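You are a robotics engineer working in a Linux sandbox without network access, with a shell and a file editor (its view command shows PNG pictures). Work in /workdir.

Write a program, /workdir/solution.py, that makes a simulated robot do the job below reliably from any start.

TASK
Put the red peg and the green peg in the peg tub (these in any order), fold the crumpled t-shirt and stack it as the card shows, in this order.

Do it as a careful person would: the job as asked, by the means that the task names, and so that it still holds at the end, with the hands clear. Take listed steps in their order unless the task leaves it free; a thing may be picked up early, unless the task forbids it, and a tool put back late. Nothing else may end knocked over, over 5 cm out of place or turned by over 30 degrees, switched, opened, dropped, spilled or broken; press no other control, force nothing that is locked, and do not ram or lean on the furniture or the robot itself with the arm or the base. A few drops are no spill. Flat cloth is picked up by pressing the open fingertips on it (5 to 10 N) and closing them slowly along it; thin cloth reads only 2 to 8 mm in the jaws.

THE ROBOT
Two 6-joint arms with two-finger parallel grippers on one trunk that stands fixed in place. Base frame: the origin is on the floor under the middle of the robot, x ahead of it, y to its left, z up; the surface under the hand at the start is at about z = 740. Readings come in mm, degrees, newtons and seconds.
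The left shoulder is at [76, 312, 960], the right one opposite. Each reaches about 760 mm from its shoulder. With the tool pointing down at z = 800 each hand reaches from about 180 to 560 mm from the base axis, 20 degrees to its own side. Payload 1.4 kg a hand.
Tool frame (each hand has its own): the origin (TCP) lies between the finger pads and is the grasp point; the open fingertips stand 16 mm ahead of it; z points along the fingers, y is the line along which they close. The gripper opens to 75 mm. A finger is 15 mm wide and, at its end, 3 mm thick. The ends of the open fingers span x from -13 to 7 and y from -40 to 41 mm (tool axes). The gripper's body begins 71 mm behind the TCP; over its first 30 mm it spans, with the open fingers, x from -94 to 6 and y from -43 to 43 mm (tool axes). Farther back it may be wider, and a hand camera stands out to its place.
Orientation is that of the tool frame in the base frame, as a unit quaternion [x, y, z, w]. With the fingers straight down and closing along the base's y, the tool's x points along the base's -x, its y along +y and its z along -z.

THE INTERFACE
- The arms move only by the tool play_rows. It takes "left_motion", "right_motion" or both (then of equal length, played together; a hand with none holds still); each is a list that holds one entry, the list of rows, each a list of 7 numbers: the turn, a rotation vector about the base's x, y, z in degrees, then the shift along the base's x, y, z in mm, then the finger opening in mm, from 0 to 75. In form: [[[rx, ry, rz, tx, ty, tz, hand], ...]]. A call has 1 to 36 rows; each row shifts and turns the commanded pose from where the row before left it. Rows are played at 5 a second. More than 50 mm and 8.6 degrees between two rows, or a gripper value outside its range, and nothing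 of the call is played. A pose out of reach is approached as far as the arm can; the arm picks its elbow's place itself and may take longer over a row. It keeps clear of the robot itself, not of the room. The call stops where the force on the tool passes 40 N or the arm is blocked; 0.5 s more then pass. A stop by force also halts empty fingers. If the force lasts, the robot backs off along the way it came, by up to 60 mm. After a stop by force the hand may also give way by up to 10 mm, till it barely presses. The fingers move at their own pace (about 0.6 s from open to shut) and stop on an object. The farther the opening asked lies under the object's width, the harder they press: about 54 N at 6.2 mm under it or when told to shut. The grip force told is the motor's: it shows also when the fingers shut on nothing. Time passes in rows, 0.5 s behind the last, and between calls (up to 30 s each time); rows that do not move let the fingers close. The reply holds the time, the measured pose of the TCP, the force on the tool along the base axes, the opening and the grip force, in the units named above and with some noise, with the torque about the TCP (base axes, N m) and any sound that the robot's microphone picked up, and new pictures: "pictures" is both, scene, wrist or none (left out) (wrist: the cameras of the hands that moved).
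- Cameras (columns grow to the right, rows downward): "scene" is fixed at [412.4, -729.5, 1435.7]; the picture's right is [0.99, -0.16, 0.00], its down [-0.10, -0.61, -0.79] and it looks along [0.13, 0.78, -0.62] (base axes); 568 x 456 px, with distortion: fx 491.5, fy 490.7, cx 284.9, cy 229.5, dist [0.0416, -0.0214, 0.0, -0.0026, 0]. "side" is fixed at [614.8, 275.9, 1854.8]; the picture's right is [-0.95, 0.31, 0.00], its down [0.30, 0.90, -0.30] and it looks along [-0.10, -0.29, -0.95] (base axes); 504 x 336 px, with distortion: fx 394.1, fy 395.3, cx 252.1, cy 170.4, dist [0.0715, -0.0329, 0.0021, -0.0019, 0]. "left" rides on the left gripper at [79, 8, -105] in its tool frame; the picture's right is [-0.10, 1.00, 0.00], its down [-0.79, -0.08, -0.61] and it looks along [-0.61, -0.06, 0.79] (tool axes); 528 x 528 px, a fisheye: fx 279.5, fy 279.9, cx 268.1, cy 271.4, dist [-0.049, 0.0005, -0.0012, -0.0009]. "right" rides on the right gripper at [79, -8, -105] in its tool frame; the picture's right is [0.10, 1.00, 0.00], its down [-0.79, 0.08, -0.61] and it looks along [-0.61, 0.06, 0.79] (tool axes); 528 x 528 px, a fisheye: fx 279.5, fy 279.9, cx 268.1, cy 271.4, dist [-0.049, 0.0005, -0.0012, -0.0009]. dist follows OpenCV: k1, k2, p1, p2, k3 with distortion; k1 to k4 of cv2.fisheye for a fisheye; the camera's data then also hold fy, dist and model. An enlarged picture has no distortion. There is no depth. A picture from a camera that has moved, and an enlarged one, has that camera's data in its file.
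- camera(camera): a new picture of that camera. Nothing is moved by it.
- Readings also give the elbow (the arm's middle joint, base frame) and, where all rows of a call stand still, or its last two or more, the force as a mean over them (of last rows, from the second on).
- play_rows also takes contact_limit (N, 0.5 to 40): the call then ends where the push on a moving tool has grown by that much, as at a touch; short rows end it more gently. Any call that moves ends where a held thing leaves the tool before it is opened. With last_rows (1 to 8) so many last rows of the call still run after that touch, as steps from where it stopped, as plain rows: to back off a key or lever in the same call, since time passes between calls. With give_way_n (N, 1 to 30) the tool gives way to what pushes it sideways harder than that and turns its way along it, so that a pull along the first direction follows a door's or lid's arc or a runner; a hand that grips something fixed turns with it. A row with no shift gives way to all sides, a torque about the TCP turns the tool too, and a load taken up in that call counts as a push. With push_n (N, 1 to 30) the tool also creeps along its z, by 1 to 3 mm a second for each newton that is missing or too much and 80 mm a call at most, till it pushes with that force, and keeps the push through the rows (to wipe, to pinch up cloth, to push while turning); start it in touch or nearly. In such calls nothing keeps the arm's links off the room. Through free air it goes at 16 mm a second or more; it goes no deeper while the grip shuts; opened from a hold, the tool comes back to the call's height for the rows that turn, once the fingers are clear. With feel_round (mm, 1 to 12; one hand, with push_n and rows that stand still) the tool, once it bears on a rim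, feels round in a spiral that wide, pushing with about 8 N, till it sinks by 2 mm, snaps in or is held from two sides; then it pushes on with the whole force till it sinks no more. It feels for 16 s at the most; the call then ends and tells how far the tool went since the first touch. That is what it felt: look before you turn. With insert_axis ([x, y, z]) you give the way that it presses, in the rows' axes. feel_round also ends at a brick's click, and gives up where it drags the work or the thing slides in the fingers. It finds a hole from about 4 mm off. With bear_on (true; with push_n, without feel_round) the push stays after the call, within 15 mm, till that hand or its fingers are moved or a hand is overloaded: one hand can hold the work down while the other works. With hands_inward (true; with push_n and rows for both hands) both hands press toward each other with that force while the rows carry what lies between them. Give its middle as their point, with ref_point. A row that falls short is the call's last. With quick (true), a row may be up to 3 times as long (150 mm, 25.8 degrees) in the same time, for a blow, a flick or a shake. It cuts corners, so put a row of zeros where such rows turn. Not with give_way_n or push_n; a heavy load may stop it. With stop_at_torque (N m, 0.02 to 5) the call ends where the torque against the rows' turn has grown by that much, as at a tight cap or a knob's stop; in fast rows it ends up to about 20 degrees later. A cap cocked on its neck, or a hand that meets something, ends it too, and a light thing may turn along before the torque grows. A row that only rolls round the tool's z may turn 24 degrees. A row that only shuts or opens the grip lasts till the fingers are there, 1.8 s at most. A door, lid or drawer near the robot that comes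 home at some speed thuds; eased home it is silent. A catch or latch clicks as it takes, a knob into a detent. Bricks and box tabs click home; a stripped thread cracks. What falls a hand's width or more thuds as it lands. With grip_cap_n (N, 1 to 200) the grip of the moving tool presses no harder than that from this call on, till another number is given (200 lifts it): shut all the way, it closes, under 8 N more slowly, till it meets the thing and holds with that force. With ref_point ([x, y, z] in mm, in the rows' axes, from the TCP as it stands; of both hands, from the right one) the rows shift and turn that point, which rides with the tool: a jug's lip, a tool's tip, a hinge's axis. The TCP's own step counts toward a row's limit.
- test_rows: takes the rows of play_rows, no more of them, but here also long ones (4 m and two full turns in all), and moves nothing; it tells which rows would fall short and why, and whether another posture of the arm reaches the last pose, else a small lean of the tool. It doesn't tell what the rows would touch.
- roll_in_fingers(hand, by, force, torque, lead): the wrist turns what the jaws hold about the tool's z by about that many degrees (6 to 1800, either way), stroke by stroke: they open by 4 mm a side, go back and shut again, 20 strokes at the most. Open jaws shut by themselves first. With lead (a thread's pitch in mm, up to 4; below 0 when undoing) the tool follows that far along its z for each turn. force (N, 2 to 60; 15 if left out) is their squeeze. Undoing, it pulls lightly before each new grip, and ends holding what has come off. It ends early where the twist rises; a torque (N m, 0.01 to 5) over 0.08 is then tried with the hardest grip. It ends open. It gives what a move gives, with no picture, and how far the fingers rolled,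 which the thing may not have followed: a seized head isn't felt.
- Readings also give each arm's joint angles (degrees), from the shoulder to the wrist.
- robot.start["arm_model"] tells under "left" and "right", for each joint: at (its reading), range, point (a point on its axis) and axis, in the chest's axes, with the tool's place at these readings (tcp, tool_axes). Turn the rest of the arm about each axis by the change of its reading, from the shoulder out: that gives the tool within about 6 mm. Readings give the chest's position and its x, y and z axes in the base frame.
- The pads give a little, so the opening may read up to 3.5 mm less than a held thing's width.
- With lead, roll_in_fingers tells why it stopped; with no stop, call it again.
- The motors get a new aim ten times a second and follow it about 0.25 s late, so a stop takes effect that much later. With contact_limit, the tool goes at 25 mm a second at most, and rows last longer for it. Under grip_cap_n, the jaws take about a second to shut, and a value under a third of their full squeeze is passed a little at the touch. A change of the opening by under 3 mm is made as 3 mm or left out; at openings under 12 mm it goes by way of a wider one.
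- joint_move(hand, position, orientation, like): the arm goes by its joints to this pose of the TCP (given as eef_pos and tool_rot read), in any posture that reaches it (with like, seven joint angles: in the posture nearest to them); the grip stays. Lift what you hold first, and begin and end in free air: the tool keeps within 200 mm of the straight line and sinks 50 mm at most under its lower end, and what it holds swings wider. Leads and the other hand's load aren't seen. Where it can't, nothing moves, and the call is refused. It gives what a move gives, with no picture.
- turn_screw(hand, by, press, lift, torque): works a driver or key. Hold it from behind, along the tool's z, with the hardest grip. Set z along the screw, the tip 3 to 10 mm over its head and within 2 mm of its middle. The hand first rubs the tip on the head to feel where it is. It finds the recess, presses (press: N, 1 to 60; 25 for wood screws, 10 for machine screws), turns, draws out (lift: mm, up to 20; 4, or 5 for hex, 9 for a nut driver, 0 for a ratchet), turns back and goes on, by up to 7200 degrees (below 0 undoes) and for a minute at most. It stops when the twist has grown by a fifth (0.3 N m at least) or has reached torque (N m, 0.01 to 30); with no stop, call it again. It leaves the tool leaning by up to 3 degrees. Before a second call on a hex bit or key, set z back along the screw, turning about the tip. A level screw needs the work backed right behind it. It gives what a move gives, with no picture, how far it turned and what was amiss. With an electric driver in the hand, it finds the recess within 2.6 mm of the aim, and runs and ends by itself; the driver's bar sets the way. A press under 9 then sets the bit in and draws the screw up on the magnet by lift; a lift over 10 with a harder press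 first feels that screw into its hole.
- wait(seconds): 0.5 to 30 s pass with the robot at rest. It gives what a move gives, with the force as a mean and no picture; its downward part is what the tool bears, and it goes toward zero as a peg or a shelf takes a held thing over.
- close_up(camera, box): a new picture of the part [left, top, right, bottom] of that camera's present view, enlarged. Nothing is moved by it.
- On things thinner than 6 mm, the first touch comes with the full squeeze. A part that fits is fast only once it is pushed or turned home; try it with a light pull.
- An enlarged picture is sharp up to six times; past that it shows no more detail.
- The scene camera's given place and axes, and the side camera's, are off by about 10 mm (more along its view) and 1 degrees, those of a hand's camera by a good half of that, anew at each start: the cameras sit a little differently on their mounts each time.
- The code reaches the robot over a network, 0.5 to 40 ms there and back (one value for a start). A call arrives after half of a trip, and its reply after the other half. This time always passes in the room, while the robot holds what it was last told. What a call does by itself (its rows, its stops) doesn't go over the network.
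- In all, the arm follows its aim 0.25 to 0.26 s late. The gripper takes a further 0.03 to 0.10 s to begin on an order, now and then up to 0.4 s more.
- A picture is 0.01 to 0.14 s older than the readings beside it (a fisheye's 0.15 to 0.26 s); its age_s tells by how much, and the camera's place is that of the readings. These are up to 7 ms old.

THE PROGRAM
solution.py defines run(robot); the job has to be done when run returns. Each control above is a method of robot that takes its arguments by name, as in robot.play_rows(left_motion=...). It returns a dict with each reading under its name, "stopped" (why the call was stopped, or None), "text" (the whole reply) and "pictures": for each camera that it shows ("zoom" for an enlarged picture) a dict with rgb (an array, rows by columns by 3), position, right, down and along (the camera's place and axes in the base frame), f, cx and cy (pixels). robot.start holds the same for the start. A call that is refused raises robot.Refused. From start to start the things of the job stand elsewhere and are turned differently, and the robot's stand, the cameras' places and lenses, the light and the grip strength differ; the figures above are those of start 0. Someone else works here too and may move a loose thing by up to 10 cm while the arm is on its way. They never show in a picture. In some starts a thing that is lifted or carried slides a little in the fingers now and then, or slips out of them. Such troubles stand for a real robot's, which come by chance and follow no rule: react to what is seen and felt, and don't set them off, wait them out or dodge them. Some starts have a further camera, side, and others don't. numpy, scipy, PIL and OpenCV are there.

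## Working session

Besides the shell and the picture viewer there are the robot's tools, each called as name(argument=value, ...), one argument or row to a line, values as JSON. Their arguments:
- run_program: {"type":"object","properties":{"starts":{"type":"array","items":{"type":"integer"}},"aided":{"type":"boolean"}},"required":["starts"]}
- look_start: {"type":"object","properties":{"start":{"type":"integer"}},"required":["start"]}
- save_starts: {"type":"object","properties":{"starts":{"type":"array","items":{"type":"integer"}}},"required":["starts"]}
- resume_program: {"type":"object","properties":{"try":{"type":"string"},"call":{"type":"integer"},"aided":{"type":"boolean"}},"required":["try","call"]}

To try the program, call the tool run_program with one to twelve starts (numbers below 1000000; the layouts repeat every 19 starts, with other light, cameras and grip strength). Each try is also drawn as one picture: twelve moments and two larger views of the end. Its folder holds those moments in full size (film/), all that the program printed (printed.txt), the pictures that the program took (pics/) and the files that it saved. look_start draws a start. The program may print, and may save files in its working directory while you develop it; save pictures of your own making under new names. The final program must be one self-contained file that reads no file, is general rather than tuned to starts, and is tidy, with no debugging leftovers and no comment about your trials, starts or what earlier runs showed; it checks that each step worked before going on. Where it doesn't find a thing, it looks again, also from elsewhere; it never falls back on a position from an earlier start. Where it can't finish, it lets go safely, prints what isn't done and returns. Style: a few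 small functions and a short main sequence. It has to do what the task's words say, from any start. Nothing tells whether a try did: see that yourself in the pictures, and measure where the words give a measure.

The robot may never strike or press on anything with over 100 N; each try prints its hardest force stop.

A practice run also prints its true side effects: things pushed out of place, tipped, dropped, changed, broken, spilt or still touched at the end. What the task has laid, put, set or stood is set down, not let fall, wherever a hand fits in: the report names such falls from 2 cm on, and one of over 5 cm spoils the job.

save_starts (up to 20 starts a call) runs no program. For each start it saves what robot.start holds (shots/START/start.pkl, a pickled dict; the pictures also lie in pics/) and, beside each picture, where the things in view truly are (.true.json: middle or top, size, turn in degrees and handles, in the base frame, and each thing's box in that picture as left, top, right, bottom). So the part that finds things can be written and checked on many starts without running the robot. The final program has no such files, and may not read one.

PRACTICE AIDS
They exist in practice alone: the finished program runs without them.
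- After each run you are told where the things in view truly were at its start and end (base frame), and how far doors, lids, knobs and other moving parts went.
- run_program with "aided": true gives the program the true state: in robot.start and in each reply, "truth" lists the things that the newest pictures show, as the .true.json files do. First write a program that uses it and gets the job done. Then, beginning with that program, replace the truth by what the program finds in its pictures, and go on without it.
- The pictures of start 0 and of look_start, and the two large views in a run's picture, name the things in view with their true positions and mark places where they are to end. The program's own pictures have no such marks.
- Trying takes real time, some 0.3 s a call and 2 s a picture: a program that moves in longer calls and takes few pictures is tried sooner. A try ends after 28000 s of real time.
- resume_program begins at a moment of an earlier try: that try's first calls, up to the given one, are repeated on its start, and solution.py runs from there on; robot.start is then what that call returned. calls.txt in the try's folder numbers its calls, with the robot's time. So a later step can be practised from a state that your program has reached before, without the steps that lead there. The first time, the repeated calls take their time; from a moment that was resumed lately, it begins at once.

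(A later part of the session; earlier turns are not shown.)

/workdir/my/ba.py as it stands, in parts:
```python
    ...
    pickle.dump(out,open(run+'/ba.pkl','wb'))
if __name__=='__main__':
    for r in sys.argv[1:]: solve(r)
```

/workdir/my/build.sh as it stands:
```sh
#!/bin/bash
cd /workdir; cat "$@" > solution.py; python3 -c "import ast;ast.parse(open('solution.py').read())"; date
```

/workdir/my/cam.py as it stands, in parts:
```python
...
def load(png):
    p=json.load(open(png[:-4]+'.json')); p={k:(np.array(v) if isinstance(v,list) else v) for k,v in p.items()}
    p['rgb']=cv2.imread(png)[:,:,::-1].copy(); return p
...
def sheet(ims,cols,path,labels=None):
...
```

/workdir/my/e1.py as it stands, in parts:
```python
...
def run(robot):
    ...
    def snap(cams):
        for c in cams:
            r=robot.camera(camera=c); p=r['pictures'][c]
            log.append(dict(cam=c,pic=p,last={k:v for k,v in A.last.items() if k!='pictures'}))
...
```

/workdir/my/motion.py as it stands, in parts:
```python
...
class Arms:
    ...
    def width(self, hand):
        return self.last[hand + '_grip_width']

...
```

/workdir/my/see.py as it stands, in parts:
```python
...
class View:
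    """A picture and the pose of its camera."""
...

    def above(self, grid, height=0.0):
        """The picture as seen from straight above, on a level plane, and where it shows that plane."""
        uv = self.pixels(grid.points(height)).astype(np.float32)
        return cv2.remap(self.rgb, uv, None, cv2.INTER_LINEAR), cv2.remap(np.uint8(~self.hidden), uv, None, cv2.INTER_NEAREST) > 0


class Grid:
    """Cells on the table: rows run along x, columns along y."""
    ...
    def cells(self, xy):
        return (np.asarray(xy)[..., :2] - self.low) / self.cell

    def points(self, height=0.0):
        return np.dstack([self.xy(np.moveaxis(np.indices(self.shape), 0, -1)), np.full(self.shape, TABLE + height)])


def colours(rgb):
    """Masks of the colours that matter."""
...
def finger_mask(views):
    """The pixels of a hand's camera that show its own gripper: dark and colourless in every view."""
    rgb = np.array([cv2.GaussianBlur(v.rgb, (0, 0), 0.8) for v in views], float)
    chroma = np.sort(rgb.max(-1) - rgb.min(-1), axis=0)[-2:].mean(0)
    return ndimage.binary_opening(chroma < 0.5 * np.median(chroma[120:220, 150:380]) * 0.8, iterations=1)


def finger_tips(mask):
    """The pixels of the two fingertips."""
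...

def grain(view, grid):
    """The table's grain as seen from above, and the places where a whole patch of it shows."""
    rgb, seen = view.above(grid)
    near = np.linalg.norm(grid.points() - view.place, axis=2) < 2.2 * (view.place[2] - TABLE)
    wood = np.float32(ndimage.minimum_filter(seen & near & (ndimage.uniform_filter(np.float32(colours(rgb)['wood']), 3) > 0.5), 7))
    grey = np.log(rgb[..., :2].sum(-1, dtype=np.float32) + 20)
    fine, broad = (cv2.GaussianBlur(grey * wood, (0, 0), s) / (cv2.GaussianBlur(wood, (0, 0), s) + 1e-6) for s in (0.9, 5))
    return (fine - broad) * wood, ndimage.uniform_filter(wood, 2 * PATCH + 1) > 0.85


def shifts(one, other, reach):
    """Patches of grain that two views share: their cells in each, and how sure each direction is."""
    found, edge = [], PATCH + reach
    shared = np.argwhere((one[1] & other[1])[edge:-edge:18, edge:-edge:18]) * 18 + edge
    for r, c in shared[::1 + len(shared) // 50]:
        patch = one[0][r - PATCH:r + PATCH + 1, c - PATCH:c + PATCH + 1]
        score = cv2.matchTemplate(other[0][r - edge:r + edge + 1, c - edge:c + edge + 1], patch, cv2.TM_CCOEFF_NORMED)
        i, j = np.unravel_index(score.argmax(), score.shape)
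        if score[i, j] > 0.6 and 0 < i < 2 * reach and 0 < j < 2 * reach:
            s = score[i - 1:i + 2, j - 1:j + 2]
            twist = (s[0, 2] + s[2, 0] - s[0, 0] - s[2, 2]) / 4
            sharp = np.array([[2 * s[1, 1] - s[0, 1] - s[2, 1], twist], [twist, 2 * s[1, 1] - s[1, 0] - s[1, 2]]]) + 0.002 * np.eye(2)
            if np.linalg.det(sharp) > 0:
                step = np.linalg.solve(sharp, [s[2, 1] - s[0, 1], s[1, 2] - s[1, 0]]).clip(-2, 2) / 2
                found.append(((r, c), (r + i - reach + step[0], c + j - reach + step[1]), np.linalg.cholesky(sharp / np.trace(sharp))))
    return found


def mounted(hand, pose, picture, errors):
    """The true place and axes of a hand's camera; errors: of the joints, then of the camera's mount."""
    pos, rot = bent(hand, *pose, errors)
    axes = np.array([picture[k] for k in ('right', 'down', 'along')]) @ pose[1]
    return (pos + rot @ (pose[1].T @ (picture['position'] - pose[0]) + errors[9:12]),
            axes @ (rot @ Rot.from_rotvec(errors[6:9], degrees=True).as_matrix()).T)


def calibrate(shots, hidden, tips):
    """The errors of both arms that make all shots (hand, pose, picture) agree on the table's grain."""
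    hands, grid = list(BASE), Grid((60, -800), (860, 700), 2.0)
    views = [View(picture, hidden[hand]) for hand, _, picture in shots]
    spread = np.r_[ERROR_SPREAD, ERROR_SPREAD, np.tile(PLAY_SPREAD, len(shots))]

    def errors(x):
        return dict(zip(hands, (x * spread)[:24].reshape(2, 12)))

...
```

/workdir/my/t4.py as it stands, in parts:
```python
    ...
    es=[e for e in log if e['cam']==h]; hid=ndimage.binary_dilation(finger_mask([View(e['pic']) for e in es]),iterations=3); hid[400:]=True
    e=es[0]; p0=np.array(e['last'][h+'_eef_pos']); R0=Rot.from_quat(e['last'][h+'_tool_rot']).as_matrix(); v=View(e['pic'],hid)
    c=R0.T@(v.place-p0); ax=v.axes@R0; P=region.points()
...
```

View /workdir/my/a.png

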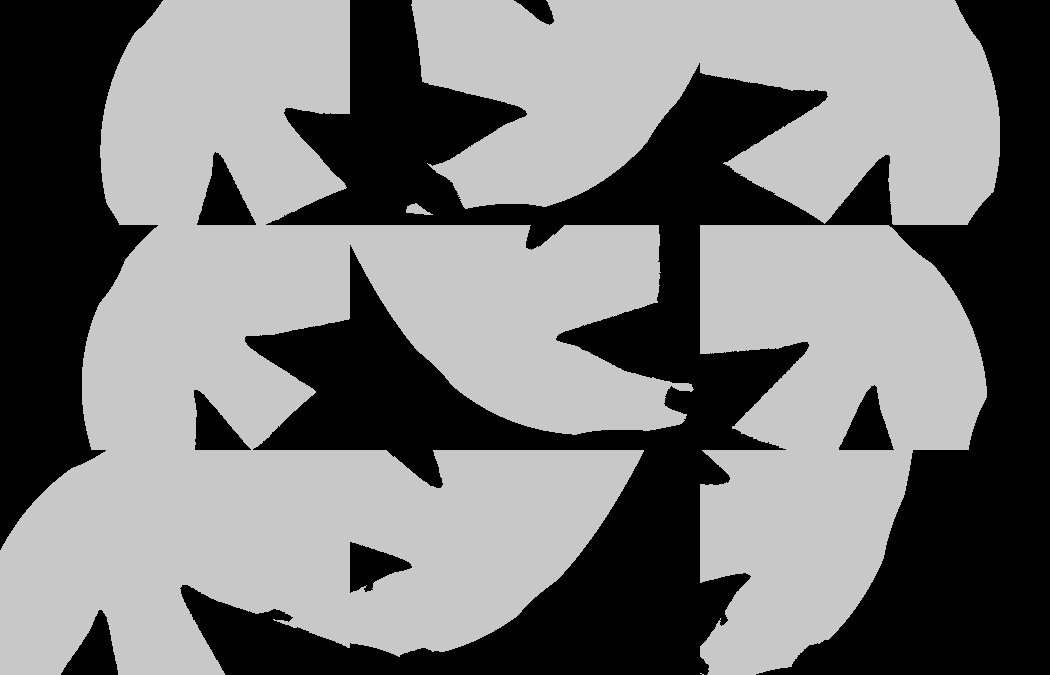

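```bash
cd /workdir; cat > my/kin.py <<'E'
import cv2
import numpy as np
from scipy import ndimage, optimize
from scipy.spatial.transform import Rotation as Rot

TABLE = 740.0
BASE = {'left': np.array([60.0, 300.0, 960.0]), 'right': np.array([60.0, -300.0, 960.0])}
UP = np.array([0.0, 0.0, 1.0])
OPEN = 75.0
TIP = np.array([0.0, 0.0, 16.0])


# ---------------------------------------------------------------- geometry of the arms

def unit(v):
    return v / np.maximum(np.linalg.norm(v, axis=-1, keepdims=True), 1e-9)


def length(v):
    return np.linalg.norm(v, axis=-1)


def heading(v):
    return np.degrees(np.arctan2(v[1], v[0]))


def way(angle):
    return np.array([np.cos(np.radians(angle)), np.sin(np.radians(angle))])


def wrap(angle):
    return (angle + 180) % 360 - 180


def at(xy, height):
    return np.array([xy[0], xy[1], TABLE + height])


def turn(vector):
    """The matrix of a rotation vector in degrees."""
    return cv2.Rodrigues(np.radians(vector))[0]


def tool(yaw, tilt=0.0, lean=0.0):
    """Tool axes: fingers down, tipped by tilt toward the heading yaw, closing across that heading."""
    return turn(yaw * UP) @ turn([0, -tilt, 0]) @ turn([lean, 0, 0]) @ np.diag([-1.0, 1.0, -1.0])


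def bearing(hand, pos):
    return heading(np.asarray(pos)[:2] - BASE[hand][:2])


def slack(hand, tip, rot):
    """How far a pose of the fingertips lies inside the arm's limits (degrees; 2 mm of stretch count as one)."""
    x, z = rot[:, 0], rot[:, 2]
    wrist = tip - 182.3 * z - 44.0 * x - BASE[hand]
    swing = np.arctan2(wrist[1], wrist[0])
    out, side = np.array([np.cos(swing), np.sin(swing), 0]), np.array([-np.sin(swing), np.cos(swing), 0])
    pitch = np.arctan2(z @ out, -z[2])
    ahead = np.cos(pitch) * out + np.sin(pitch) * UP
    far, high = wrist @ out - 20 - 74 * np.sin(pitch), wrist[2] + 74 * np.cos(pitch)
    span = np.hypot(far, high)
    bend = np.arccos(min(1, (span ** 2 - 264 ** 2 - 252.2 ** 2) / (2 * 264 * 252.2)))
    shoulder = np.arctan2(far, high) - np.arctan2(252.2 * np.sin(bend), 264 + 252.2 * np.cos(bend))
    swing, shoulder, bend, pitch, lean, roll = np.degrees([swing, shoulder, bend, pitch, np.arcsin(z @ side), np.arctan2(-rot[:, 1] @ ahead, -x @ ahead)])
    return min(110 - abs(swing), shoulder + 60, 115 - shoulder, 146 - bend, 87 - abs(166.2 - pitch - shoulder - bend),
               75 - abs(lean), 116 - abs(roll), (514 - span) / 2)


def within_reach(hand, tip, rot):
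    """The tool axes, pitched outward no more than the arm needs to bring the fingertips to tip."""
    axis = np.r_[way(bearing(hand, tip) - 90), 0]
    room = lambda pitch: min(2, slack(hand, tip, turn(pitch * axis) @ rot))
    if room(0) >= 2:
        return rot
    best = max(sorted(range(-60, 131, 10), key=abs), key=room)
    for step in np.sign(best) * np.array([5, 2.5, 1.2, 0.6]):
        best -= step * (room(best - step) >= 2)
    return turn(best * axis) @ rot


def bent(hand, pos, rot, errors):
    """The true pose of the tool, from the pose read and its errors (turn and shift, in the arm's own plane)."""
    plane = turn(bearing(hand, pos) * UP)
    return pos + plane @ errors[3:6], turn(plane @ errors[:3]) @ rot
E
python3 - <<'E'
s=open('/workdir/my/see.py').read()
s=s.replace("Rot.from_rotvec(errors[6:9], degrees=True).as_matrix()","turn(errors[6:9])")
a=s.index('def calibrate(')
s=s[:a]+'''def soft(gaps, scale):
    """Residuals that grow ever more slowly beyond the scale, so that false matches do little harm."""
    size = length(gaps)[:, None] + 1e-9
    return (gaps / size * scale * np.sqrt(np.log1p((size / scale) ** 2))).ravel()


def calibrate(shots, hidden, tips):
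    """The errors of both arms that make all shots (hand, pose, picture) agree on the table's grain, and the views."""
    hands = [shot[0] for shot in shots]
    views = [View(picture, hidden[hand]) for hand, _, picture in shots]
    spread = np.r_[ERROR_SPREAD, ERROR_SPREAD, np.tile(PLAY_SPREAD, len(shots))]

    def errors(x):
        return dict(zip(BASE, (x * spread)[:24].reshape(2, 12)))

    def cameras(x):
        play = np.pad((x * spread)[24:].reshape(-1, 6), ((0, 0), (0, 6)))
        return map(np.array, zip(*[mounted(*shot, errors(x)[shot[0]] + p) for shot, p in zip(shots, play)]))

    def misses(x, which, rays, weights, scale):
        places, axes = cameras(x)
        d = np.einsum('npi,npij->npj', rays, axes[which])
        far = (TABLE - places[which][..., 2]) / d[..., 2]
        hits = (places[which] + d * far[..., None])[..., :2]
        out = [x, soft(np.einsum('ni,nij->nj', hits[:, 0] - hits[:, 1], weights) * (300 / far.mean(1))[:, None], scale)]
        for hand in BASE:
            k = hands.index(hand)
            place, seen = mounted(*shots[k], np.r_[np.zeros(6), errors(x)[hand][6:]])
            pos, rot = shots[k][1]
            out.append(500 * (unit(pos + FINGERTIPS @ rot.T - place) @ seen.T - views[k].rays(tips[hand])).ravel())
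        return np.concatenate(out)

    x = np.zeros(len(spread))
    for reach, scales in ((22, (10, 3)), (10, (3,)), (5, (1.5,))):
        grains = [grain(view) for view in views]
        pairs = [((i, j), [views[i].toward(MAP.xy(a)), views[j].toward(MAP.xy(b))], weight)
                 for i in range(len(views)) for j in range(i) for a, b, weight in shifts(grains[i], grains[j], reach, 50)]
        for scale in scales:
            x = optimize.least_squares(misses, x, args=(*map(np.array, zip(*pairs)), scale), max_nfev=5).x
        for view, place, axes in zip(views, *cameras(x)):
            view.place, view.axes = place, axes
        log('calib', len(pairs), round(np.median(np.abs(misses(x, *map(np.array, zip(*pairs)), 100)[len(x):])), 2))  # dev
    return errors(x), views


def chart(views):
    """The grain of the whole table, put together from several views."""
    grains = [grain(view) for view in views]
    weights = np.array([(fine != 0) / length(MAP.points() - view.place) ** 4 for view, (fine, _) in zip(views, grains)])
    whole = (weights * [fine for fine, _ in grains]).sum(0) / (weights.sum(0) + 1e-20)
    return np.float32(whole), ndimage.uniform_filter(np.float32(whole != 0), 2 * PATCH + 1) > 0.85


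def locate(shot, hidden, errors, table):
    """The view of a shot, with the play of the joints taken out by matching it to the table's grain."""
    view = View(shot[2], hidden)
    pose = lambda x: mounted(*shot, errors + np.r_[x * PLAY_SPREAD, np.zeros(6)])
    view.place, view.axes = pose(np.zeros(6))
    found = shifts(grain(view), table, 8, 90)
    if len(found) >= 8:
        rays, places, weights = map(np.array, zip(*[(view.toward(MAP.xy(a)), MAP.xy(b), w) for a, b, w in found]))

        def misses(x, scale):
            place, axes = pose(x)
            d = rays @ axes
            return np.r_[x, soft(np.einsum('ni,nij->nj', (place + d * (TABLE - place[2]) / d[:, 2:])[:, :2] - places, weights), scale)]

        x = np.zeros(6)
        for scale in (6, 1.5):
            x = optimize.least_squares(misses, x, args=(scale,), max_nfev=6).x
        view.place, view.axes = pose(x)
        log('locate', len(found), np.round(x * PLAY_SPREAD, 1), round(np.median(np.abs(misses(x, 100)[6:])), 2))  # dev
    return view


MAP = Grid((60, -800), (860, 700), 2.0)
PATCH = 16
FINGERTIPS = np.array([[3.0, -39.5, 16.0], [3.0, 39.5, 16.0]])
ERROR_SPREAD = np.array([2, 2, 2, 2, 2, 3, 0.6, 0.6, 0.6, 5, 5, 5])
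PLAY_SPREAD = np.array([0.4, 0.5, 0.8, 2, 2, 2])
'''
s=s.replace("def grain(view, grid):","def grain(view):").replace("rgb, seen = view.above(grid)\n    near = np.linalg.norm(grid.points() - view.place, axis=2)","rgb, seen = view.above(MAP)\n    near = length(MAP.points() - view.place)")
s=s.replace("def shifts(one, other, reach):","def shifts(one, other, reach, most):").replace("len(shared) // 50","len(shared) // most")
s=s.replace('''    def above(self''','''    def toward(self, xy):
        """The direction of a place on the table, in the camera's own axes."""
        return unit(at(xy, 0) - self.place) @ self.axes.T

    def above(self''')
open('/workdir/my/see.py','w').write(s)
E
cat > my/rig.py <<'E'


# ---------------------------------------------------------------- the two arms

def pose(xy, height, yaw, tilt=0.0, lean=0.0, grip=0.0):
    """A waypoint: the place of the fingertips, the turn of the tool and the opening."""
    return np.array([xy[0], xy[1], TABLE + height, yaw, tilt, lean, grip], float)


def other(hand):
    return 'left' if hand == 'right' else 'right'


class Rig:
    """Moves the fingertips along waypoints and takes pictures whose pose is known."""

    def __init__(self, robot):
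        self.robot, self.last = robot, robot.start
        self.errors = {hand: np.zeros(12) for hand in BASE}
        self.sent = {hand: self.read(hand) for hand in BASE}
        self.aim = {hand: np.r_[pos + rot @ TIP, heading(-rot[:, 0]), 0, 0, OPEN] for hand, (pos, rot) in self.sent.items()}
        self.hidden, self.table = {}, None

    def read(self, hand):
        return np.array(self.last[hand + '_eef_pos']), Rot.from_quat(self.last[hand + '_tool_rot']).as_matrix()

    def tip(self, hand):
        pos, rot = bent(hand, *self.read(hand), self.errors[hand])
        return pos + rot @ TIP

    def width(self, hand):
        return self.last[hand + '_grip_width']

    def order(self, hand, waypoint):
        """The pose that the motors must read to bring the fingertips to a waypoint."""
        tip, rot = bent(hand, waypoint[:3], tool(*waypoint[3:6]), -self.errors[hand])
        rot = within_reach(hand, tip, rot)
        return tip - rot @ TIP, rot

    def rows(self, goals, speed, quick):
        """Rows that take the hands from their aims to the goals together."""
        limits = np.array([min(speed / 5, 148 if quick else 49), 25 if quick else 8.3])
        gaps = [goals[hand] - self.aim[hand] for hand in goals]
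        count = int(np.ceil(max(1, *(length(gap[:3]) / limits[0] for gap in gaps), *(length(gap[3:6]) / limits[1] for gap in gaps))))
        rows = {hand: [] for hand in goals}
        for share in np.arange(1, count + 1) / count:
            steps = {}
            for hand, gap in zip(goals, gaps):
                waypoint = self.aim[hand] + share * gap
                (pos, rot), (pos0, rot0) = self.order(hand, waypoint), self.sent[hand]
                steps[hand] = Rot.from_matrix(rot @ rot0.T).as_rotvec(degrees=True), pos - pos0, waypoint[6]
                self.sent[hand] = pos, rot
            parts = int(np.ceil(max(1, *(max(length(spin) / limits[1], length(shift) / (148 if quick else 49)) for spin, shift, _ in steps.values()))))
            for hand, (spin, shift, grip) in steps.items():
                rows[hand] += [[*(spin / parts), *(shift / parts), grip]] * parts
        self.aim.update({hand: goal.copy() for hand, goal in goals.items()})
        return rows

    def play(self, rows, **options):
        """Plays rows in as many calls as they need; tells whether all were played."""
        for first in range(0, len(next(iter(rows.values()))), 36):
            self.last = self.robot.play_rows(**{hand + '_motion': [np.array(r[first:first + 36]).tolist()] for hand, r in rows.items()}, **options)
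            report(self, rows)  # dev
            short = bool(self.last['stopped']) or 'out of reach' in self.last['text']
            for hand in rows if short or 'push_n' in options else ():
                self.sent[hand], self.aim[hand][:3] = self.read(hand), self.tip(hand)
            if short:
                return False
        return True

    def go(self, paths, speed=240.0, **options):
        """Takes each hand through its waypoints, leg by leg together."""
        paths = {hand: np.atleast_2d(path) for hand, path in paths.items()}
        legs = [self.rows({hand: path[min(i, len(path) - 1)] for hand, path in paths.items()}, speed, options.get('quick'))
                for i in range(max(map(len, paths.values())))]
        return self.play({hand: [row for leg in legs for row in leg[hand]] for hand in paths}, **options)

    def shot(self, hand):
        return hand, self.read(hand), self.robot.camera(camera=hand)['pictures'][hand]

    def look(self, hand):
        return locate(self.shot(hand), self.hidden[hand], self.errors[hand], self.table)

    def survey(self):
        """Looks over the table from several poses and learns the errors of both arms from that."""
        shots = []
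        for poses in SURVEY:
            self.go({hand: np.r_[p, OPEN] for hand, p in zip(BASE, poses)})
            shots += [self.shot(hand) for hand in BASE]
        masks = {hand: finger_mask([View(shot[2]) for shot in shots if shot[0] == hand]) for hand in BASE}
        self.hidden = {hand: ndimage.binary_dilation(mask, iterations=3) for hand, mask in masks.items()}
        self.errors, views = calibrate(shots, self.hidden, {hand: finger_tips(mask) for hand, mask in masks.items()})
        self.table = chart(views)
        return views


SURVEY = [((300, 260, 980, -10, 0, 0), (330, -150, 980, 20, 0, 0)),
          ((430, 230, 920, 10, 0, 0), (430, -330, 920, -20, 0, 0)),
          ((480, 130, 940, -30, 12, 0), (440, -420, 950, -70, 0, 0)),
          ((350, 130, 930, -80, 0, 0), (480, -200, 930, 50, 8, 0)),
          ((335, 110, 1110, -140, -17, 18), (400, -400, 960, 60, 0, 0)),
          ((260, 300, 980, -30, 0, 0), (365, -185, 1095, 136, -17, -15))]
E
cat > my/dev.py <<'E'


# ---------------------------------------------------------------- dev helpers
import os, pickle, time
np.set_printoptions(suppress=True, linewidth=200, precision=1)
T0 = time.time()
START = int(os.getcwd().split('start')[-1].split('_')[0]) if 'start' in os.getcwd() else -1
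CALLS = [0]


def log(*a):
    with open('log.txt', 'a') as f:
        print(*a, file=f)


def report(rig, rows):
    r = rig.last
    odd = [l for l in r['text'].split('\n') if not l.startswith(('time_s', 'left_', 'right_', 'chest', 'left joints allow', 'right joints allow'))]
    log('  [%.1f|%.0f]' % (r['time_s'], time.time() - T0), *['%s %s e%s w%.1f f%.0f' % (h[0], np.round(rig.tip(h)).astype(int), np.round(rig.read(h)[0] - rig.sent[h][0]).astype(int), rig.width(h), r[h + '_finger_force']) for h in rows], r['stopped'] or '', *odd)


def thing(r, name):
    return [t for t in r.get('truth', []) if t['name'] == name and 'centre' in t]


SEQ = [0]


def keep(tag, rig, **data):
    """Saves a state with the truth."""
    SEQ[0] += 1
    t = thing(rig.last, 'yellow t-shirt')
    if t:
        t = t[0]
        log('##', SEQ[0], tag, 't=%.1f' % rig.last['time_s'], 'open', t['lies_open'], 'top', t['top_z'], np.array(t['own_corners'] + [t['neck']]).astype(int).tolist())
    else:
        log('##', SEQ[0], tag, 't=%.1f' % rig.last['time_s'])
    state = {k: v for k, v in vars(rig).items() if k not in ('robot', 'last', 'table', 'hidden')}
    data = {k: (vars(v) if isinstance(v, View) else v) for k, v in data.items()}
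    pickle.dump(dict(tag=tag, truth=t, time=rig.last['time_s'], state=state, **data), open('k%02d_%s.pkl' % (SEQ[0], tag), 'wb'))
    if not os.path.exists('rig.pkl'):
        pickle.dump((rig.table, rig.hidden), open('rig.pkl', 'wb'))


def restore(robot, path):
    rig = Rig(robot)
    d = pickle.load(open(path, 'rb'))
    vars(rig).update(d['state'])
    rig.table, rig.hidden = pickle.load(open(os.path.dirname(path) + '/rig.pkl', 'rb'))
    return rig, d
E
cat > my/e2.py <<'E'

OVERVIEW = np.r_[SURVEY[-1][1], OPEN]
WORK = Grid((100, -800), (800, 200), 2.0)


def box_hidden(view, t):
    a = way(t['yaw']); b = way(t['yaw'] + 90)
    pts = [np.r_[np.array(t['centre'][:2]) + i * a * (t['size'][0] / 2 + 6) + j * b * (t['size'][1] / 2 + 6), z] for i in (-1, 1) for j in (-1, 1) for z in t['foot_top_z']]
    pts = np.array(pts); d = pts - view.place
    hits = view.place + d * ((TABLE + 3 - view.place[2]) / d[:, 2:])
    m = np.zeros(WORK.shape, np.uint8)
    cv2.fillConvexPoly(m, cv2.convexHull(np.int32(WORK.cells(hits)[:, ::-1])), 1)
    return m > 0


def cloth(rig, view):
    rgb, seen = view.above(WORK, 3)
    c = colours(rgb)
    m = (c['yellow'] | c['red'] | c['blue']) & seen
    for t in rig.boxes:
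        m &= ~box_hidden(view, t)
    m = ndimage.binary_opening(ndimage.binary_closing(m, iterations=2), iterations=1)
    lab, n = ndimage.label(m)
    m = ndimage.binary_fill_holes(lab == 1 + np.argmax(ndimage.sum(c['yellow'], lab, range(1, n + 1))))
    return m


def level(hand, xy, across):
    """yaw and tilt for closing along the heading across, as near as the arm allows."""
    best = None
    for yaw in range(-170, 171, 5):
        off = abs((yaw + 90 - across + 90) % 180 - 90)
        for tilt in range(0, 41, 4):
            if slack(hand, at(xy, -3), tool(yaw, tilt)) >= 3 and slack(hand, at(xy, 50), tool(yaw, tilt)) >= 1:
                cost = off + tilt * 0.7 + 0.1 * abs(yaw - bearing(hand, xy)) + (60 if (xy - 130 * way(yaw))[0] < 170 else 0)
                if best is None or cost < best[0]:
                    best = cost, yaw, tilt
                break
    return best[1:]


def pinch(rig, hand, xy, across, opening=44, force=7):
    yaw, tilt = level(hand, xy, across)
    log('pinch', hand, xy, across, yaw, tilt)
    rig.go({hand: [pose(xy, 130, yaw, tilt, grip=opening), pose(xy, 40, yaw, tilt, grip=opening), pose(xy, 8, yaw, tilt, grip=opening)]})
    rig.play({hand: [[0, 0, 0, 0, 0, 0.01, g] for g in [opening] * 4 + [opening * .75, opening * .5, opening * .25, 0, 0, 0]]}, push_n=force)
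    rig.aim[hand][6] = 0
    return yaw, tilt


def snap(rig, tag, hand='right'):
    view = rig.look(hand)
    m = cloth(rig, view)
    extra = {}
    if 'side' in rig.robot.start['pictures']:
        extra['side'] = rig.robot.camera(camera='side')['pictures']['side']
    keep(tag, rig, view=view, mask=m, **extra)
    return WORK.xy(np.argwhere(m))


def run(robot):
    rig = Rig(robot)
    rig.survey()
    log(rig.errors)
    r = robot.camera(camera='right')
    rig.boxes = thing(r, 'folded yellow t-shirt') + thing(r, 'peg tub')
    t = thing(r, 'yellow t-shirt')[0]
    pts = snap(rig, 'start')
    mid = pts.mean(0)
    mode = MODES[START]
    if mode[0] == 's':
        tip = np.array(t['own_corners'][2][:2])
    elif mode[0] == 'n':
        tip = np.array(t['neck'][:2])
    else:
        tip = np.array(t['corners'][2][:2])
    inward = unit(mid - tip)
    for cycle in range(2):
        xy = tip + 12 * inward
        yaw, tilt = pinch(rig, 'right', xy, heading(inward) + (90 if mode[1] == 'x' else 0))
        x = 400
        rig.go({'right': [pose(xy, 120, yaw, tilt), pose((x, -180), 560, 20)]})
        keep('hang', rig, scene=robot.camera(camera='scene')['pictures']['scene'])
        if cycle == 0:
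            rig.go({'right': [pose((x, -120), 480, 20), pose((x, -420), 170, -30), pose((x, -650), 20, -60), pose((x, -650), 20, -60, grip=60), pose((x, -660), 120, -60, grip=OPEN)]})
            rig.go({'right': OVERVIEW})
            pts = snap(rig, 'line')
            tip = pts[length(pts - (x, -650)).argmax()]
            inward = unit(pts[length(pts - tip) < 60].mean(0) - tip)
        else:
            rig.go({'right': [pose((x, -100), 520, 20), pose((x, -420), 190, -30), pose((x, -650), 20, -60), pose((x, -650), 20, -60, grip=60), pose((x, -660), 120, -60, grip=OPEN)]})
            rig.go({'right': OVERVIEW})
            pts = snap(rig, 'line')


MODES = {1: 'sa', 8: 'sx', 14: 'na', 16: 'nx', 18: 'ea', 0: 'ex', 13: 'sa', 3: 'sx'}
E
cat > my/t5.py <<'E'
exec(''.join(open(f'my/{n}.py').read() for n in ('kin','see','rig','dev','e2')))
for ps in SURVEY:
    print([round(slack(h,np.array(p[:3],float),tool(*p[3:])),1) for h,p in zip(BASE,ps)])
class Fake:
    start=pickle.load(open('shots/0/start.pkl','rb'))
rig=Rig(Fake); t0=time.time()
for g in [np.r_[p[1],75] for p in SURVEY]+[pose((400,-100),130,-60),pose((400,-180),560,20),pose((400,-100),520,20),pose((400,-420),190,-30),pose((400,-650),20,-60)]:
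    r=np.array(rig.rows({'right':g},240,False)['right']); print(len(r),length(r[:,:3]).max().round(1),length(r[:,3:6]).max().round(), round(slack('right',g[:3],rig.sent['right'][1]),1))
print(time.time()-t0); t0=time.time(); print(level('right',np.array([400,-60.]),90),time.time()-t0)
E
python3 my/t5.py; my/build.sh my/kin.py my/see.py my/rig.py my/dev.py my/e2.py
```

```text
[np.float64(7.9), np.float64(5.1)]
[np.float64(11.7), np.float64(12.3)]
[np.float64(13.2), np.float64(3.1)]
[np.float64(15.4), np.float64(11.5)]
[np.float64(3.7), np.float64(8.5)]
[np.float64(7.5), np.float64(6.3)]
3 6.6 18.0 5.1
5 8.0 43.0 12.3
7 7.1 14.0 3.1
15 8.0 15.0 11.5
5 2.6 43.0 8.5
11 8.3 26.0 6.3
38 8.3 10.0 25.1
18 8.0 44.0 2.2
2 6.7 44.0 3.1
14 8.1 46.0 11.4
6 5.2 48.0 2.9
0.035863637924194336
(0, 0) 0.012786149978637695
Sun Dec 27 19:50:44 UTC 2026
```

run_program(
  starts=[1,8,14,16,18,0,13,3],
  aided=true,
)

```text
start 1: the program ran to its end; ended at 89 s after 39 calls; force stops 1, the hardest at 40 N; side effects: none; picture: runs/005_start1/film.png
truly, at the start (base frame, mm): red peg middle [544.0, 384.0, 747.0], turned 161.0 degrees; peg tub top [602.0, 241.0, 744.0], turned -93.0 degrees; green peg middle [524.0, 64.0, 747.0], turned -139.0 degrees; yellow t-shirt middle [431.0, -85.0, 768.0], its own corners (two of the hem, then the upper outer ends) [[399.0, -131.0, 741.0], [363.0, -20.0, 742.0], [358.0, -26.0, 742.0], [472.0, -118.0, 741.0]], the middle of its top edge [497.0, -49.0, 745.0], 19% lying open; folded yellow t-shirt middle [289.0, 263.0, 771.0], turned -81.0 degrees; folded yellow t-shirt middle [303.0, 264.0, 750.0], turned -83.0 degrees
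truly, at the end (base frame, mm): red peg middle [544.0, 384.0, 747.0], turned 161.0 degrees; peg tub top [602.0, 241.0, 744.0], turned -93.0 degrees; green peg middle [524.0, 64.0, 747.0], turned -139.0 degrees; yellow t-shirt middle [391.0, -361.0, 750.0], its own corners (two of the hem, then the upper outer ends) [[393.0, -644.0, 747.0], [370.0, -362.0, 763.0], [414.0, -160.0, 754.0], [328.0, -330.0, 744.0]], the middle of its top edge [447.0, -209.0, 767.0], 40% lying open; folded yellow t-shirt middle [289.0, 263.0, 771.0], turned -81.0 degrees; folded yellow t-shirt middle [303.0, 264.0, 750.0], turned -83.0 degrees; peg tub middle [602.0, 241.0, 762.0], turned -93.0 degrees

start 8: the program ran to its end; ended at 83 s after 39 calls; force stops 0; side effects: none; picture: runs/005_start8/film.png
truly, at the start (base frame, mm): red peg middle [514.0, 354.0, 747.0], turned -82.0 degrees; peg tub top [655.0, 145.0, 744.0], turned -97.0 degrees; green peg middle [534.0, 137.0, 747.0], turned -96.0 degrees; yellow t-shirt middle [383.0, -155.0, 768.0], its own corners (two of the hem, then the upper outer ends) [[352.0, -201.0, 741.0], [315.0, -92.0, 742.0], [309.0, -97.0, 742.0], [424.0, -187.0, 741.0]], the middle of its top edge [449.0, -118.0, 745.0], 19% lying open; folded yellow t-shirt middle [285.0, 207.0, 771.0], turned -95.0 degrees; folded yellow t-shirt middle [295.0, 194.0, 750.0], turned -97.0 degrees
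truly, at the end (base frame, mm): red peg middle [514.0, 354.0, 747.0], turned -82.0 degrees; peg tub top [655.0, 145.0, 744.0], turned -97.0 degrees; green peg middle [534.0, 137.0, 747.0], turned -96.0 degrees; yellow t-shirt middle [370.0, -405.0, 758.0], its own corners (two of the hem, then the upper outer ends) [[427.0, -322.0, 745.0], [345.0, -260.0, 741.0], [358.0, -216.0, 746.0], [399.0, -587.0, 746.0]], the middle of its top edge [452.0, -442.0, 742.0], 33% lying open; folded yellow t-shirt middle [285.0, 207.0, 771.0], turned -95.0 degrees; folded yellow t-shirt middle [295.0, 194.0, 750.0], turned -97.0 degrees

start 14: the program ran to its end; ended at 94 s after 40 calls; force stops 1, the hardest at 40 N; side effects: none; picture: runs/005_start14/film.png
truly, at the start (base frame, mm): red peg middle [543.0, 275.0, 747.0], turned -105.0 degrees; peg tub top [651.0, 265.0, 744.0], turned -113.0 degrees; green peg middle [620.0, 32.0, 747.0], turned 142.0 degrees; yellow t-shirt middle [484.0, -160.0, 768.0], its own corners (two of the hem, then the upper outer ends) [[450.0, -205.0, 741.0], [418.0, -94.0, 742.0], [412.0, -99.0, 742.0], [524.0, -194.0, 741.0]], the middle of its top edge [551.0, -126.0, 745.0], 19% lying open; folded yellow t-shirt middle [336.0, 216.0, 771.0], turned -89.0 degrees; folded yellow t-shirt middle [347.0, 208.0, 750.0], turned -91.0 degrees
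truly, at the end (base frame, mm): red peg middle [543.0, 275.0, 747.0], turned -105.0 degrees; peg tub top [651.0, 265.0, 744.0], turned -113.0 degrees; green peg middle [620.0, 32.0, 747.0], turned 142.0 degrees; yellow t-shirt middle [408.0, -461.0, 754.0], its own corners (two of the hem, then the upper outer ends) [[520.0, -399.0, 763.0], [414.0, -634.0, 760.0], [389.0, -658.0, 754.0], [400.0, -213.0, 744.0]], the middle of its top edge [315.0, -426.0, 742.0], 41% lying open; folded yellow t-shirt middle [336.0, 216.0, 771.0], turned -89.0 degrees; folded yellow t-shirt middle [347.0, 208.0, 750.0], turned -91.0 degrees

start 16: the program ran to its end; ended at 82 s after 39 calls; force stops 0; side effects: none; picture: runs/005_start16/film.png
truly, at the start (base frame, mm): red peg middle [516.0, 502.0, 747.0], turned -102.0 degrees; peg tub top [601.0, 369.0, 744.0], turned -85.0 degrees; green peg middle [550.0, 220.0, 747.0], turned -38.0 degrees; yellow t-shirt middle [496.0, 47.0, 768.0], its own corners (two of the hem, then the upper outer ends) [[495.0, -10.0, 741.0], [404.0, 62.0, 742.0], [402.0, 55.0, 742.0], [548.0, 42.0, 741.0]], the middle of its top edge [531.0, 113.0, 745.0], 19% lying open; folded yellow t-shirt middle [335.0, 381.0, 771.0], turned -87.0 degrees; folded yellow t-shirt middle [348.0, 375.0, 750.0], turned -89.0 degrees
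truly, at the end (base frame, mm): red peg middle [516.0, 502.0, 747.0], turned -102.0 degrees; peg tub top [601.0, 369.0, 744.0], turned -85.0 degrees; green peg middle [550.0, 220.0, 747.0], turned -38.0 degrees; yellow t-shirt middle [498.0, 51.0, 764.0], its own corners (two of the hem, then the upper outer ends) [[495.0, -10.0, 741.0], [402.0, 61.0, 742.0], [399.0, 55.0, 742.0], [547.0, 41.0, 741.0]], the middle of its top edge [535.0, 112.0, 745.0], 20% lying open; folded yellow t-shirt middle [335.0, 381.0, 771.0], turned -87.0 degrees; folded yellow t-shirt middle [348.0, 375.0, 750.0], turned -89.0 degrees; peg tub middle [601.0, 369.0, 762.0], turned -85.0 degrees

start 18: the program ran to its end; ended at 91 s after 39 calls; force stops 0; side effects: none; picture: runs/005_start18/film.png
truly, at the start (base frame, mm): red peg middle [522.0, 191.0, 747.0], turned 64.0 degrees; peg tub top [669.0, 175.0, 744.0], turned -83.0 degrees; green peg middle [620.0, -22.0, 747.0], turned -67.0 degrees; yellow t-shirt middle [403.0, -144.0, 768.0], its own corners (two of the hem, then the upper outer ends) [[401.0, -200.0, 741.0], [311.0, -127.0, 742.0], [309.0, -134.0, 742.0], [455.0, -149.0, 741.0]], the middle of its top edge [438.0, -77.0, 745.0], 19% lying open; folded yellow t-shirt middle [337.0, 170.0, 771.0], turned -91.0 degrees; folded yellow t-shirt middle [347.0, 161.0, 750.0], turned -93.0 degrees
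truly, at the end (base frame, mm): red peg middle [522.0, 191.0, 747.0], turned 64.0 degrees; peg tub top [669.0, 175.0, 744.0], turned -83.0 degrees; green peg middle [620.0, -22.0, 747.0], turned -67.0 degrees; yellow t-shirt middle [419.0, -426.0, 758.0], its own corners (two of the hem, then the upper outer ends) [[434.0, -211.0, 751.0], [349.0, -296.0, 749.0], [376.0, -582.0, 757.0], [404.0, -276.0, 789.0]], the middle of its top edge [385.0, -533.0, 763.0], 30% lying open; folded yellow t-shirt middle [337.0, 170.0, 771.0], turned -91.0 degrees; folded yellow t-shirt middle [347.0, 161.0, 750.0], turned -93.0 degrees

start 0: the program ran to its end; ended at 93 s after 40 calls; force stops 1, the hardest at 40 N; side effects: none; picture: runs/005_start0/film.png
truly, at the start (base frame, mm): red peg middle [528.0, 279.0, 747.0], turned -81.0 degrees; peg tub top [612.0, 145.0, 744.0], turned -69.0 degrees; green peg middle [588.0, 2.0, 747.0], turned -97.0 degrees; yellow t-shirt middle [423.0, -103.0, 768.0], its own corners (two of the hem, then the upper outer ends) [[411.0, -158.0, 741.0], [335.0, -71.0, 742.0], [332.0, -78.0, 742.0], [473.0, -118.0, 741.0]], the middle of its top edge [469.0, -44.0, 745.0], 19% lying open; folded yellow t-shirt middle [338.0, 155.0, 771.0], turned -91.0 degrees; folded yellow t-shirt middle [348.0, 145.0, 750.0], turned -93.0 degrees; peg tub middle [612.0, 145.0, 762.0], turned -69.0 degrees
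truly, at the end (base frame, mm): red peg middle [528.0, 279.0, 747.0], turned -81.0 degrees; peg tub top [612.0, 145.0, 744.0], turned -69.0 degrees; green peg middle [588.0, 2.0, 747.0], turned -97.0 degrees; yellow t-shirt middle [429.0, -470.0, 756.0], its own corners (two of the hem, then the upper outer ends) [[444.0, -301.0, 742.0], [401.0, -323.0, 772.0], [393.0, -604.0, 741.0], [475.0, -321.0, 774.0]], the middle of its top edge [408.0, -572.0, 772.0], 31% lying open; folded yellow t-shirt middle [338.0, 155.0, 771.0], turned -91.0 degrees; folded yellow t-shirt middle [348.0, 145.0, 750.0], turned -93.0 degrees

start 13: the program ran to its end; ended at 88 s after 39 calls; force stops 0; side effects: none; picture: runs/005_start13/film.png
truly, at the start (base frame, mm): red peg middle [458.0, 167.0, 747.0], turned -80.0 degrees; peg tub top [564.0, 155.0, 744.0], turned -69.0 degrees; green peg middle [591.0, -87.0, 747.0], turned 108.0 degrees; yellow t-shirt middle [398.0, -207.0, 768.0], its own corners (two of the hem, then the upper outer ends) [[356.0, -245.0, 741.0], [347.0, -129.0, 742.0], [340.0, -133.0, 742.0], [430.0, -249.0, 741.0]], the middle of its top edge [471.0, -187.0, 745.0], 19% lying open; folded yellow t-shirt middle [278.0, 148.0, 771.0], turned -89.0 degrees; folded yellow t-shirt middle [289.0, 140.0, 750.0], turned -92.0 degrees; peg tub middle [564.0, 155.0, 762.0], turned -69.0 degrees
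truly, at the end (base frame, mm): red peg middle [458.0, 167.0, 747.0], turned -80.0 degrees; peg tub top [564.0, 155.0, 744.0], turned -69.0 degrees; green peg middle [591.0, -87.0, 747.0], turned 108.0 degrees; yellow t-shirt middle [398.0, -400.0, 753.0], its own corners (two of the hem, then the upper outer ends) [[435.0, -338.0, 760.0], [303.0, -204.0, 742.0], [419.0, -221.0, 744.0], [405.0, -650.0, 763.0]], the middle of its top edge [325.0, -438.0, 747.0], 41% lying open; folded yellow t-shirt middle [278.0, 148.0, 771.0], turned -89.0 degrees; folded yellow t-shirt middle [289.0, 140.0, 750.0], turned -92.0 degrees; peg tub middle [564.0, 155.0, 762.0], turned -69.0 degrees

start 3: the program ran to its end; ended at 85 s after 39 calls; force stops 0; side effects: none; picture: runs/005_start3/film.png
truly, at the start (base frame, mm): red peg middle [661.0, 269.0, 747.0], turned 1.0 degrees; peg tub top [607.0, 151.0, 744.0], turned -76.0 degrees; green peg middle [460.0, -35.0, 747.0], turned -133.0 degrees; yellow t-shirt middle [430.0, -224.0, 768.0], its own corners (two of the hem, then the upper outer ends) [[395.0, -268.0, 741.0], [365.0, -157.0, 742.0], [359.0, -162.0, 742.0], [469.0, -259.0, 741.0]], the middle of its top edge [497.0, -191.0, 745.0], 19% lying open; folded yellow t-shirt middle [336.0, 130.0, 771.0], turned -87.0 degrees; folded yellow t-shirt middle [349.0, 125.0, 750.0], turned -89.0 degrees
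truly, at the end (base frame, mm): red peg middle [661.0, 269.0, 747.0], turned 1.0 degrees; peg tub top [607.0, 151.0, 744.0], turned -76.0 degrees; green peg middle [460.0, -35.0, 747.0], turned -133.0 degrees; yellow t-shirt middle [384.0, -371.0, 756.0], its own corners (two of the hem, then the upper outer ends) [[429.0, -319.0, 755.0], [396.0, -242.0, 741.0], [359.0, -171.0, 754.0], [408.0, -642.0, 750.0]], the middle of its top edge [446.0, -393.0, 758.0], 36% lying open; folded yellow t-shirt middle [336.0, 130.0, 771.0], turned -87.0 degrees; folded yellow t-shirt middle [349.0, 125.0, 750.0], turned -89.0 degrees
```

```bash
cd /workdir; cut -c1-190 runs/005_start1/log.txt; grep -h -A2 pinch runs/005_start{14,16,0}/log.txt | cut -c1-150; cat > my/show.py <<'E'
import sys,glob,pickle
exec(''.join(open(f'/workdir/my/{n}.py').read() for n in ('kin','see')))
sys.path.insert(0,'/workdir/my'); import cam
def view_of(d):
    v=View.__new__(View); vars(v).update(d); return v
def draw(f,G,key='view',mask=True):
    d=pickle.load(open(f,'rb')); v=view_of(d[key]); im=v.above(G,3)[0]
    im=np.ascontiguousarray(im[::-1,::-1]); px=lambda q:tuple(np.int32(np.array(G.shape)-1-G.cells(q))[::-1].tolist())
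    if d.get('truth'):
        t=d['truth']
        for n,q in zip(('H1','H2','S1','S2','N'),t['own_corners']+[t['neck']]):
            cv2.circle(im,px(q),2,(255,0,255),-1); cv2.putText(im,n,px(q),0,.4,(0,0,255),1)
    for line in d.get('lines',[]):
        cv2.polylines(im,[np.array([px(q) for q in line])],False,(0,255,255),1)
    for q in d.get('marks',[]): cv2.drawMarker(im,px(q),(255,255,255),0,8)
    return im
if __name__=='__main__':
    cell=float(sys.argv[1]); cols=int(sys.argv[2]); G=Grid((140,-760),(700,60),cell)
    fs=[f for p in sys.argv[3:] for f in sorted(glob.glob(p))]
    fs=[f for f in fs if 'view' in pickle.load(open(f,'rb'))]
    cam.sheet([draw(f,G) for f in fs],cols,'/workdir/my/a.png',[f.split('start')[1].split('/')[0]+' '+f.split('/')[-1][1:-4] for f in fs])
E
python3 my/show.py 1.7 4 'runs/005_*/k*line.pkl'
```

```text
  [1.8|2] l [303 260 979] e[ 3  0 -1] w75.1 f0 r [ 329 -148  979] e[-1  2 -1] w75.1 f0 
  [3.4|6] l [430 230 921] e[0 0 1] w75.1 f0 r [ 427 -332  920] e[-3 -2  0] w75.1 f0 
  [5.5|9] l [480 131 940] e[0 1 0] w75.1 f0 r [ 440 -421  949] e[ 0 -1 -1] w75.1 f0 
  [9.2|15] l [350 130 929] e[ 0  0 -1] w75.1 f0 r [ 479 -201  931] e[-1 -1  1] w75.1 f0 
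  [12.6|20] l [ 335  111 1109] e[ 0  1 -1] w75.1 f0 r [ 402 -399  958] e[ 2  1 -2] w75.1 f0 
  [16.8|27] l [260 300 980] e[0 0 0] w75.1 f0 r [ 366 -186 1095] e[ 1 -1  0] w75.1 f0 
calib 808 0.27
calib 1134 0.22
calib 1103 0.19
{'left': array([  0.1,   5.2,   2.8,  -5.4,   4.2,  -4.9,   0.2,   0.7,   0.1, -10.1,   5.3,  -1.5]), 'right': array([-0.3, -2.9,  0.5,  0.5, -0.7, -0. , -0.2,  0.2,  0. , -0.1,  4.8,  7.8])
locate 45 [ 0.1 -0.3 -0.2 -1.8  3.3  5.7] 0.25
## 1 start t=16.8 open 0.19 top 821.0 [[399, -131, 741], [363, -20, 742], [358, -26, 742], [472, -118, 741], [497, -49, 745]]
pinch right [368.2 -32.4] -32.23767237366075 60 0
  [24.9|49] r [369 -31 753] e[0 1 5] w44.0 f0 
  [32.9|168] r [373 -32 745] e[ 4  0 -3] w3.0 f24 
  [37.2|229] r [ 393 -178 1268] e[ -7   1 -32] w2.6 f24 
## 2 hang t=37.2 open 0.1 top 1292.0 [[362, -221, 790], [320, -162, 936], [382, -176, 1276], [411, -153, 822], [454, -157, 1056]]
  [44.1|320] r [ 397 -661  835] e[ -3  -1 -25] w74.7 f0 
  [51.9|337] r [ 368 -294 1016] e[   5 -105  -79] w74.7 f0 
  [54.7|341] r [ 360 -188 1070] e[ -5  -2 -25] w74.7 f0 
locate 55 [ 0.  -0.3 -0.5 -0.8  3.3  4.6] 0.3
## 3 line t=54.7 open 0.37 top 795.0 [[351, -197, 752], [330, -303, 773], [409, -641, 754], [428, -198, 749], [471, -421, 742]]
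pinch right [ 351. -216.] -85.21936791473696 5 0
  [59.6|359] r [ 348 -216  744] e[-4 -1 -4] w45.9 f0 stopped in row 20 (right hand): the force on the tool passed its limit at 40 N (the readings are from after the stop); the commanded pose
  [67.8|438] r [ 349 -221  742] e[ 1 -4 -2] w3.0 f16  stops so far: 1, the hardest at 40 N
  [72.1|480] r [ 398 -175 1279] e[ -2   4 -21] w3.0 f15  stops so far: 1, the hardest at 40 N
## 4 hang t=72.1 open 0.11 top 1310.0 [[383, -173, 1299], [346, -154, 1028], [425, -229, 803], [362, -229, 949], [427, -89, 869]]
  [78.3|526] r [ 403 -657  844] e[  2   4 -16] w75.1 f0  stops so far: 1, the hardest at 40 N
  [86.2|533] r [ 371 -291 1027] e[   9 -103  -67] w75.1 f0  stops so far: 1, the hardest at 40 N
  [89.0|537] r [ 363 -182 1080] e[ -2   4 -15] w75.1 f0  stops so far: 1, the hardest at 40 N
locate 54 [-0.  -0.2 -0.3 -0.5  4.3  4.8] 0.36
## 5 line t=89.0 open 0.4 top 774.0 [[393, -644, 747], [370, -362, 763], [414, -160, 754], [328, -330, 744], [447, -209, 767]]
pinch right [ 539.7 -129.9] -160.9219190458877 -70 0
  [29.7|55] r [ 518 -136  898] e[-22  -7 150] w47.0 f0 
  [31.4|61] r [ 543 -128  755] e[4 1 7] w43.9 f0 
--
pinch right [ 344.  -377.8] -80.33923111200356 10 0
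  [70.1|418] r [ 347 -380  745] e[ 2 -3 -3] w43.9 f0 stopped in row 19 (right hand): the force on the tool passed its limit at 40 N (the readings are 
  [73.6|467] r [ 350 -386  743] e[ 3 -6 -2] w4.1 f57  stops so far: 1, the hardest at 40 N
--
pinch right [525.1 102.5] -29.186754440918676 60 32
  [25.6|56] r [529 102 759] e[ 4  0 11] w44.2 f0 
  [37.7|214] r [544 121 748] e[18 18 -1] w0.5 f0  right hand out of reach, approached as far as the arm can: row 8 (row 8: the arm is stretched; short
--
pinch right [471.4 174.1] 6.869845831383344 85 40
  [58.9|262] r [473 173 751] e[ 1 -1  3] w43.7 f0 
  [62.2|314] r [475 186 745] e[ 3 12 -3] w0.0 f0 
--
pinch right [ 459.6 -183.8] 201.69220200518902 -70 0
  [29.6|56] r [ 447 -184  901] e[-12  -1 153] w47.0 f0 
  [31.8|62] r [ 460 -182  751] e[1 1 3] w44.0 f0 
--
pinch right [ 269.9 -308.8] 55.56635365831614 -40 0
  [63.5|286] r [ 273 -311  740] e[ 3 -3 -8] w41.0 f0 stopped in row 25 (right hand): the force on the tool passed its limit at 40 N (the readings are 
  [72.1|401] r [ 280 -306  738] e[ 6  4 -1] w3.6 f54  stops so far: 1, the hardest at 40 N
```

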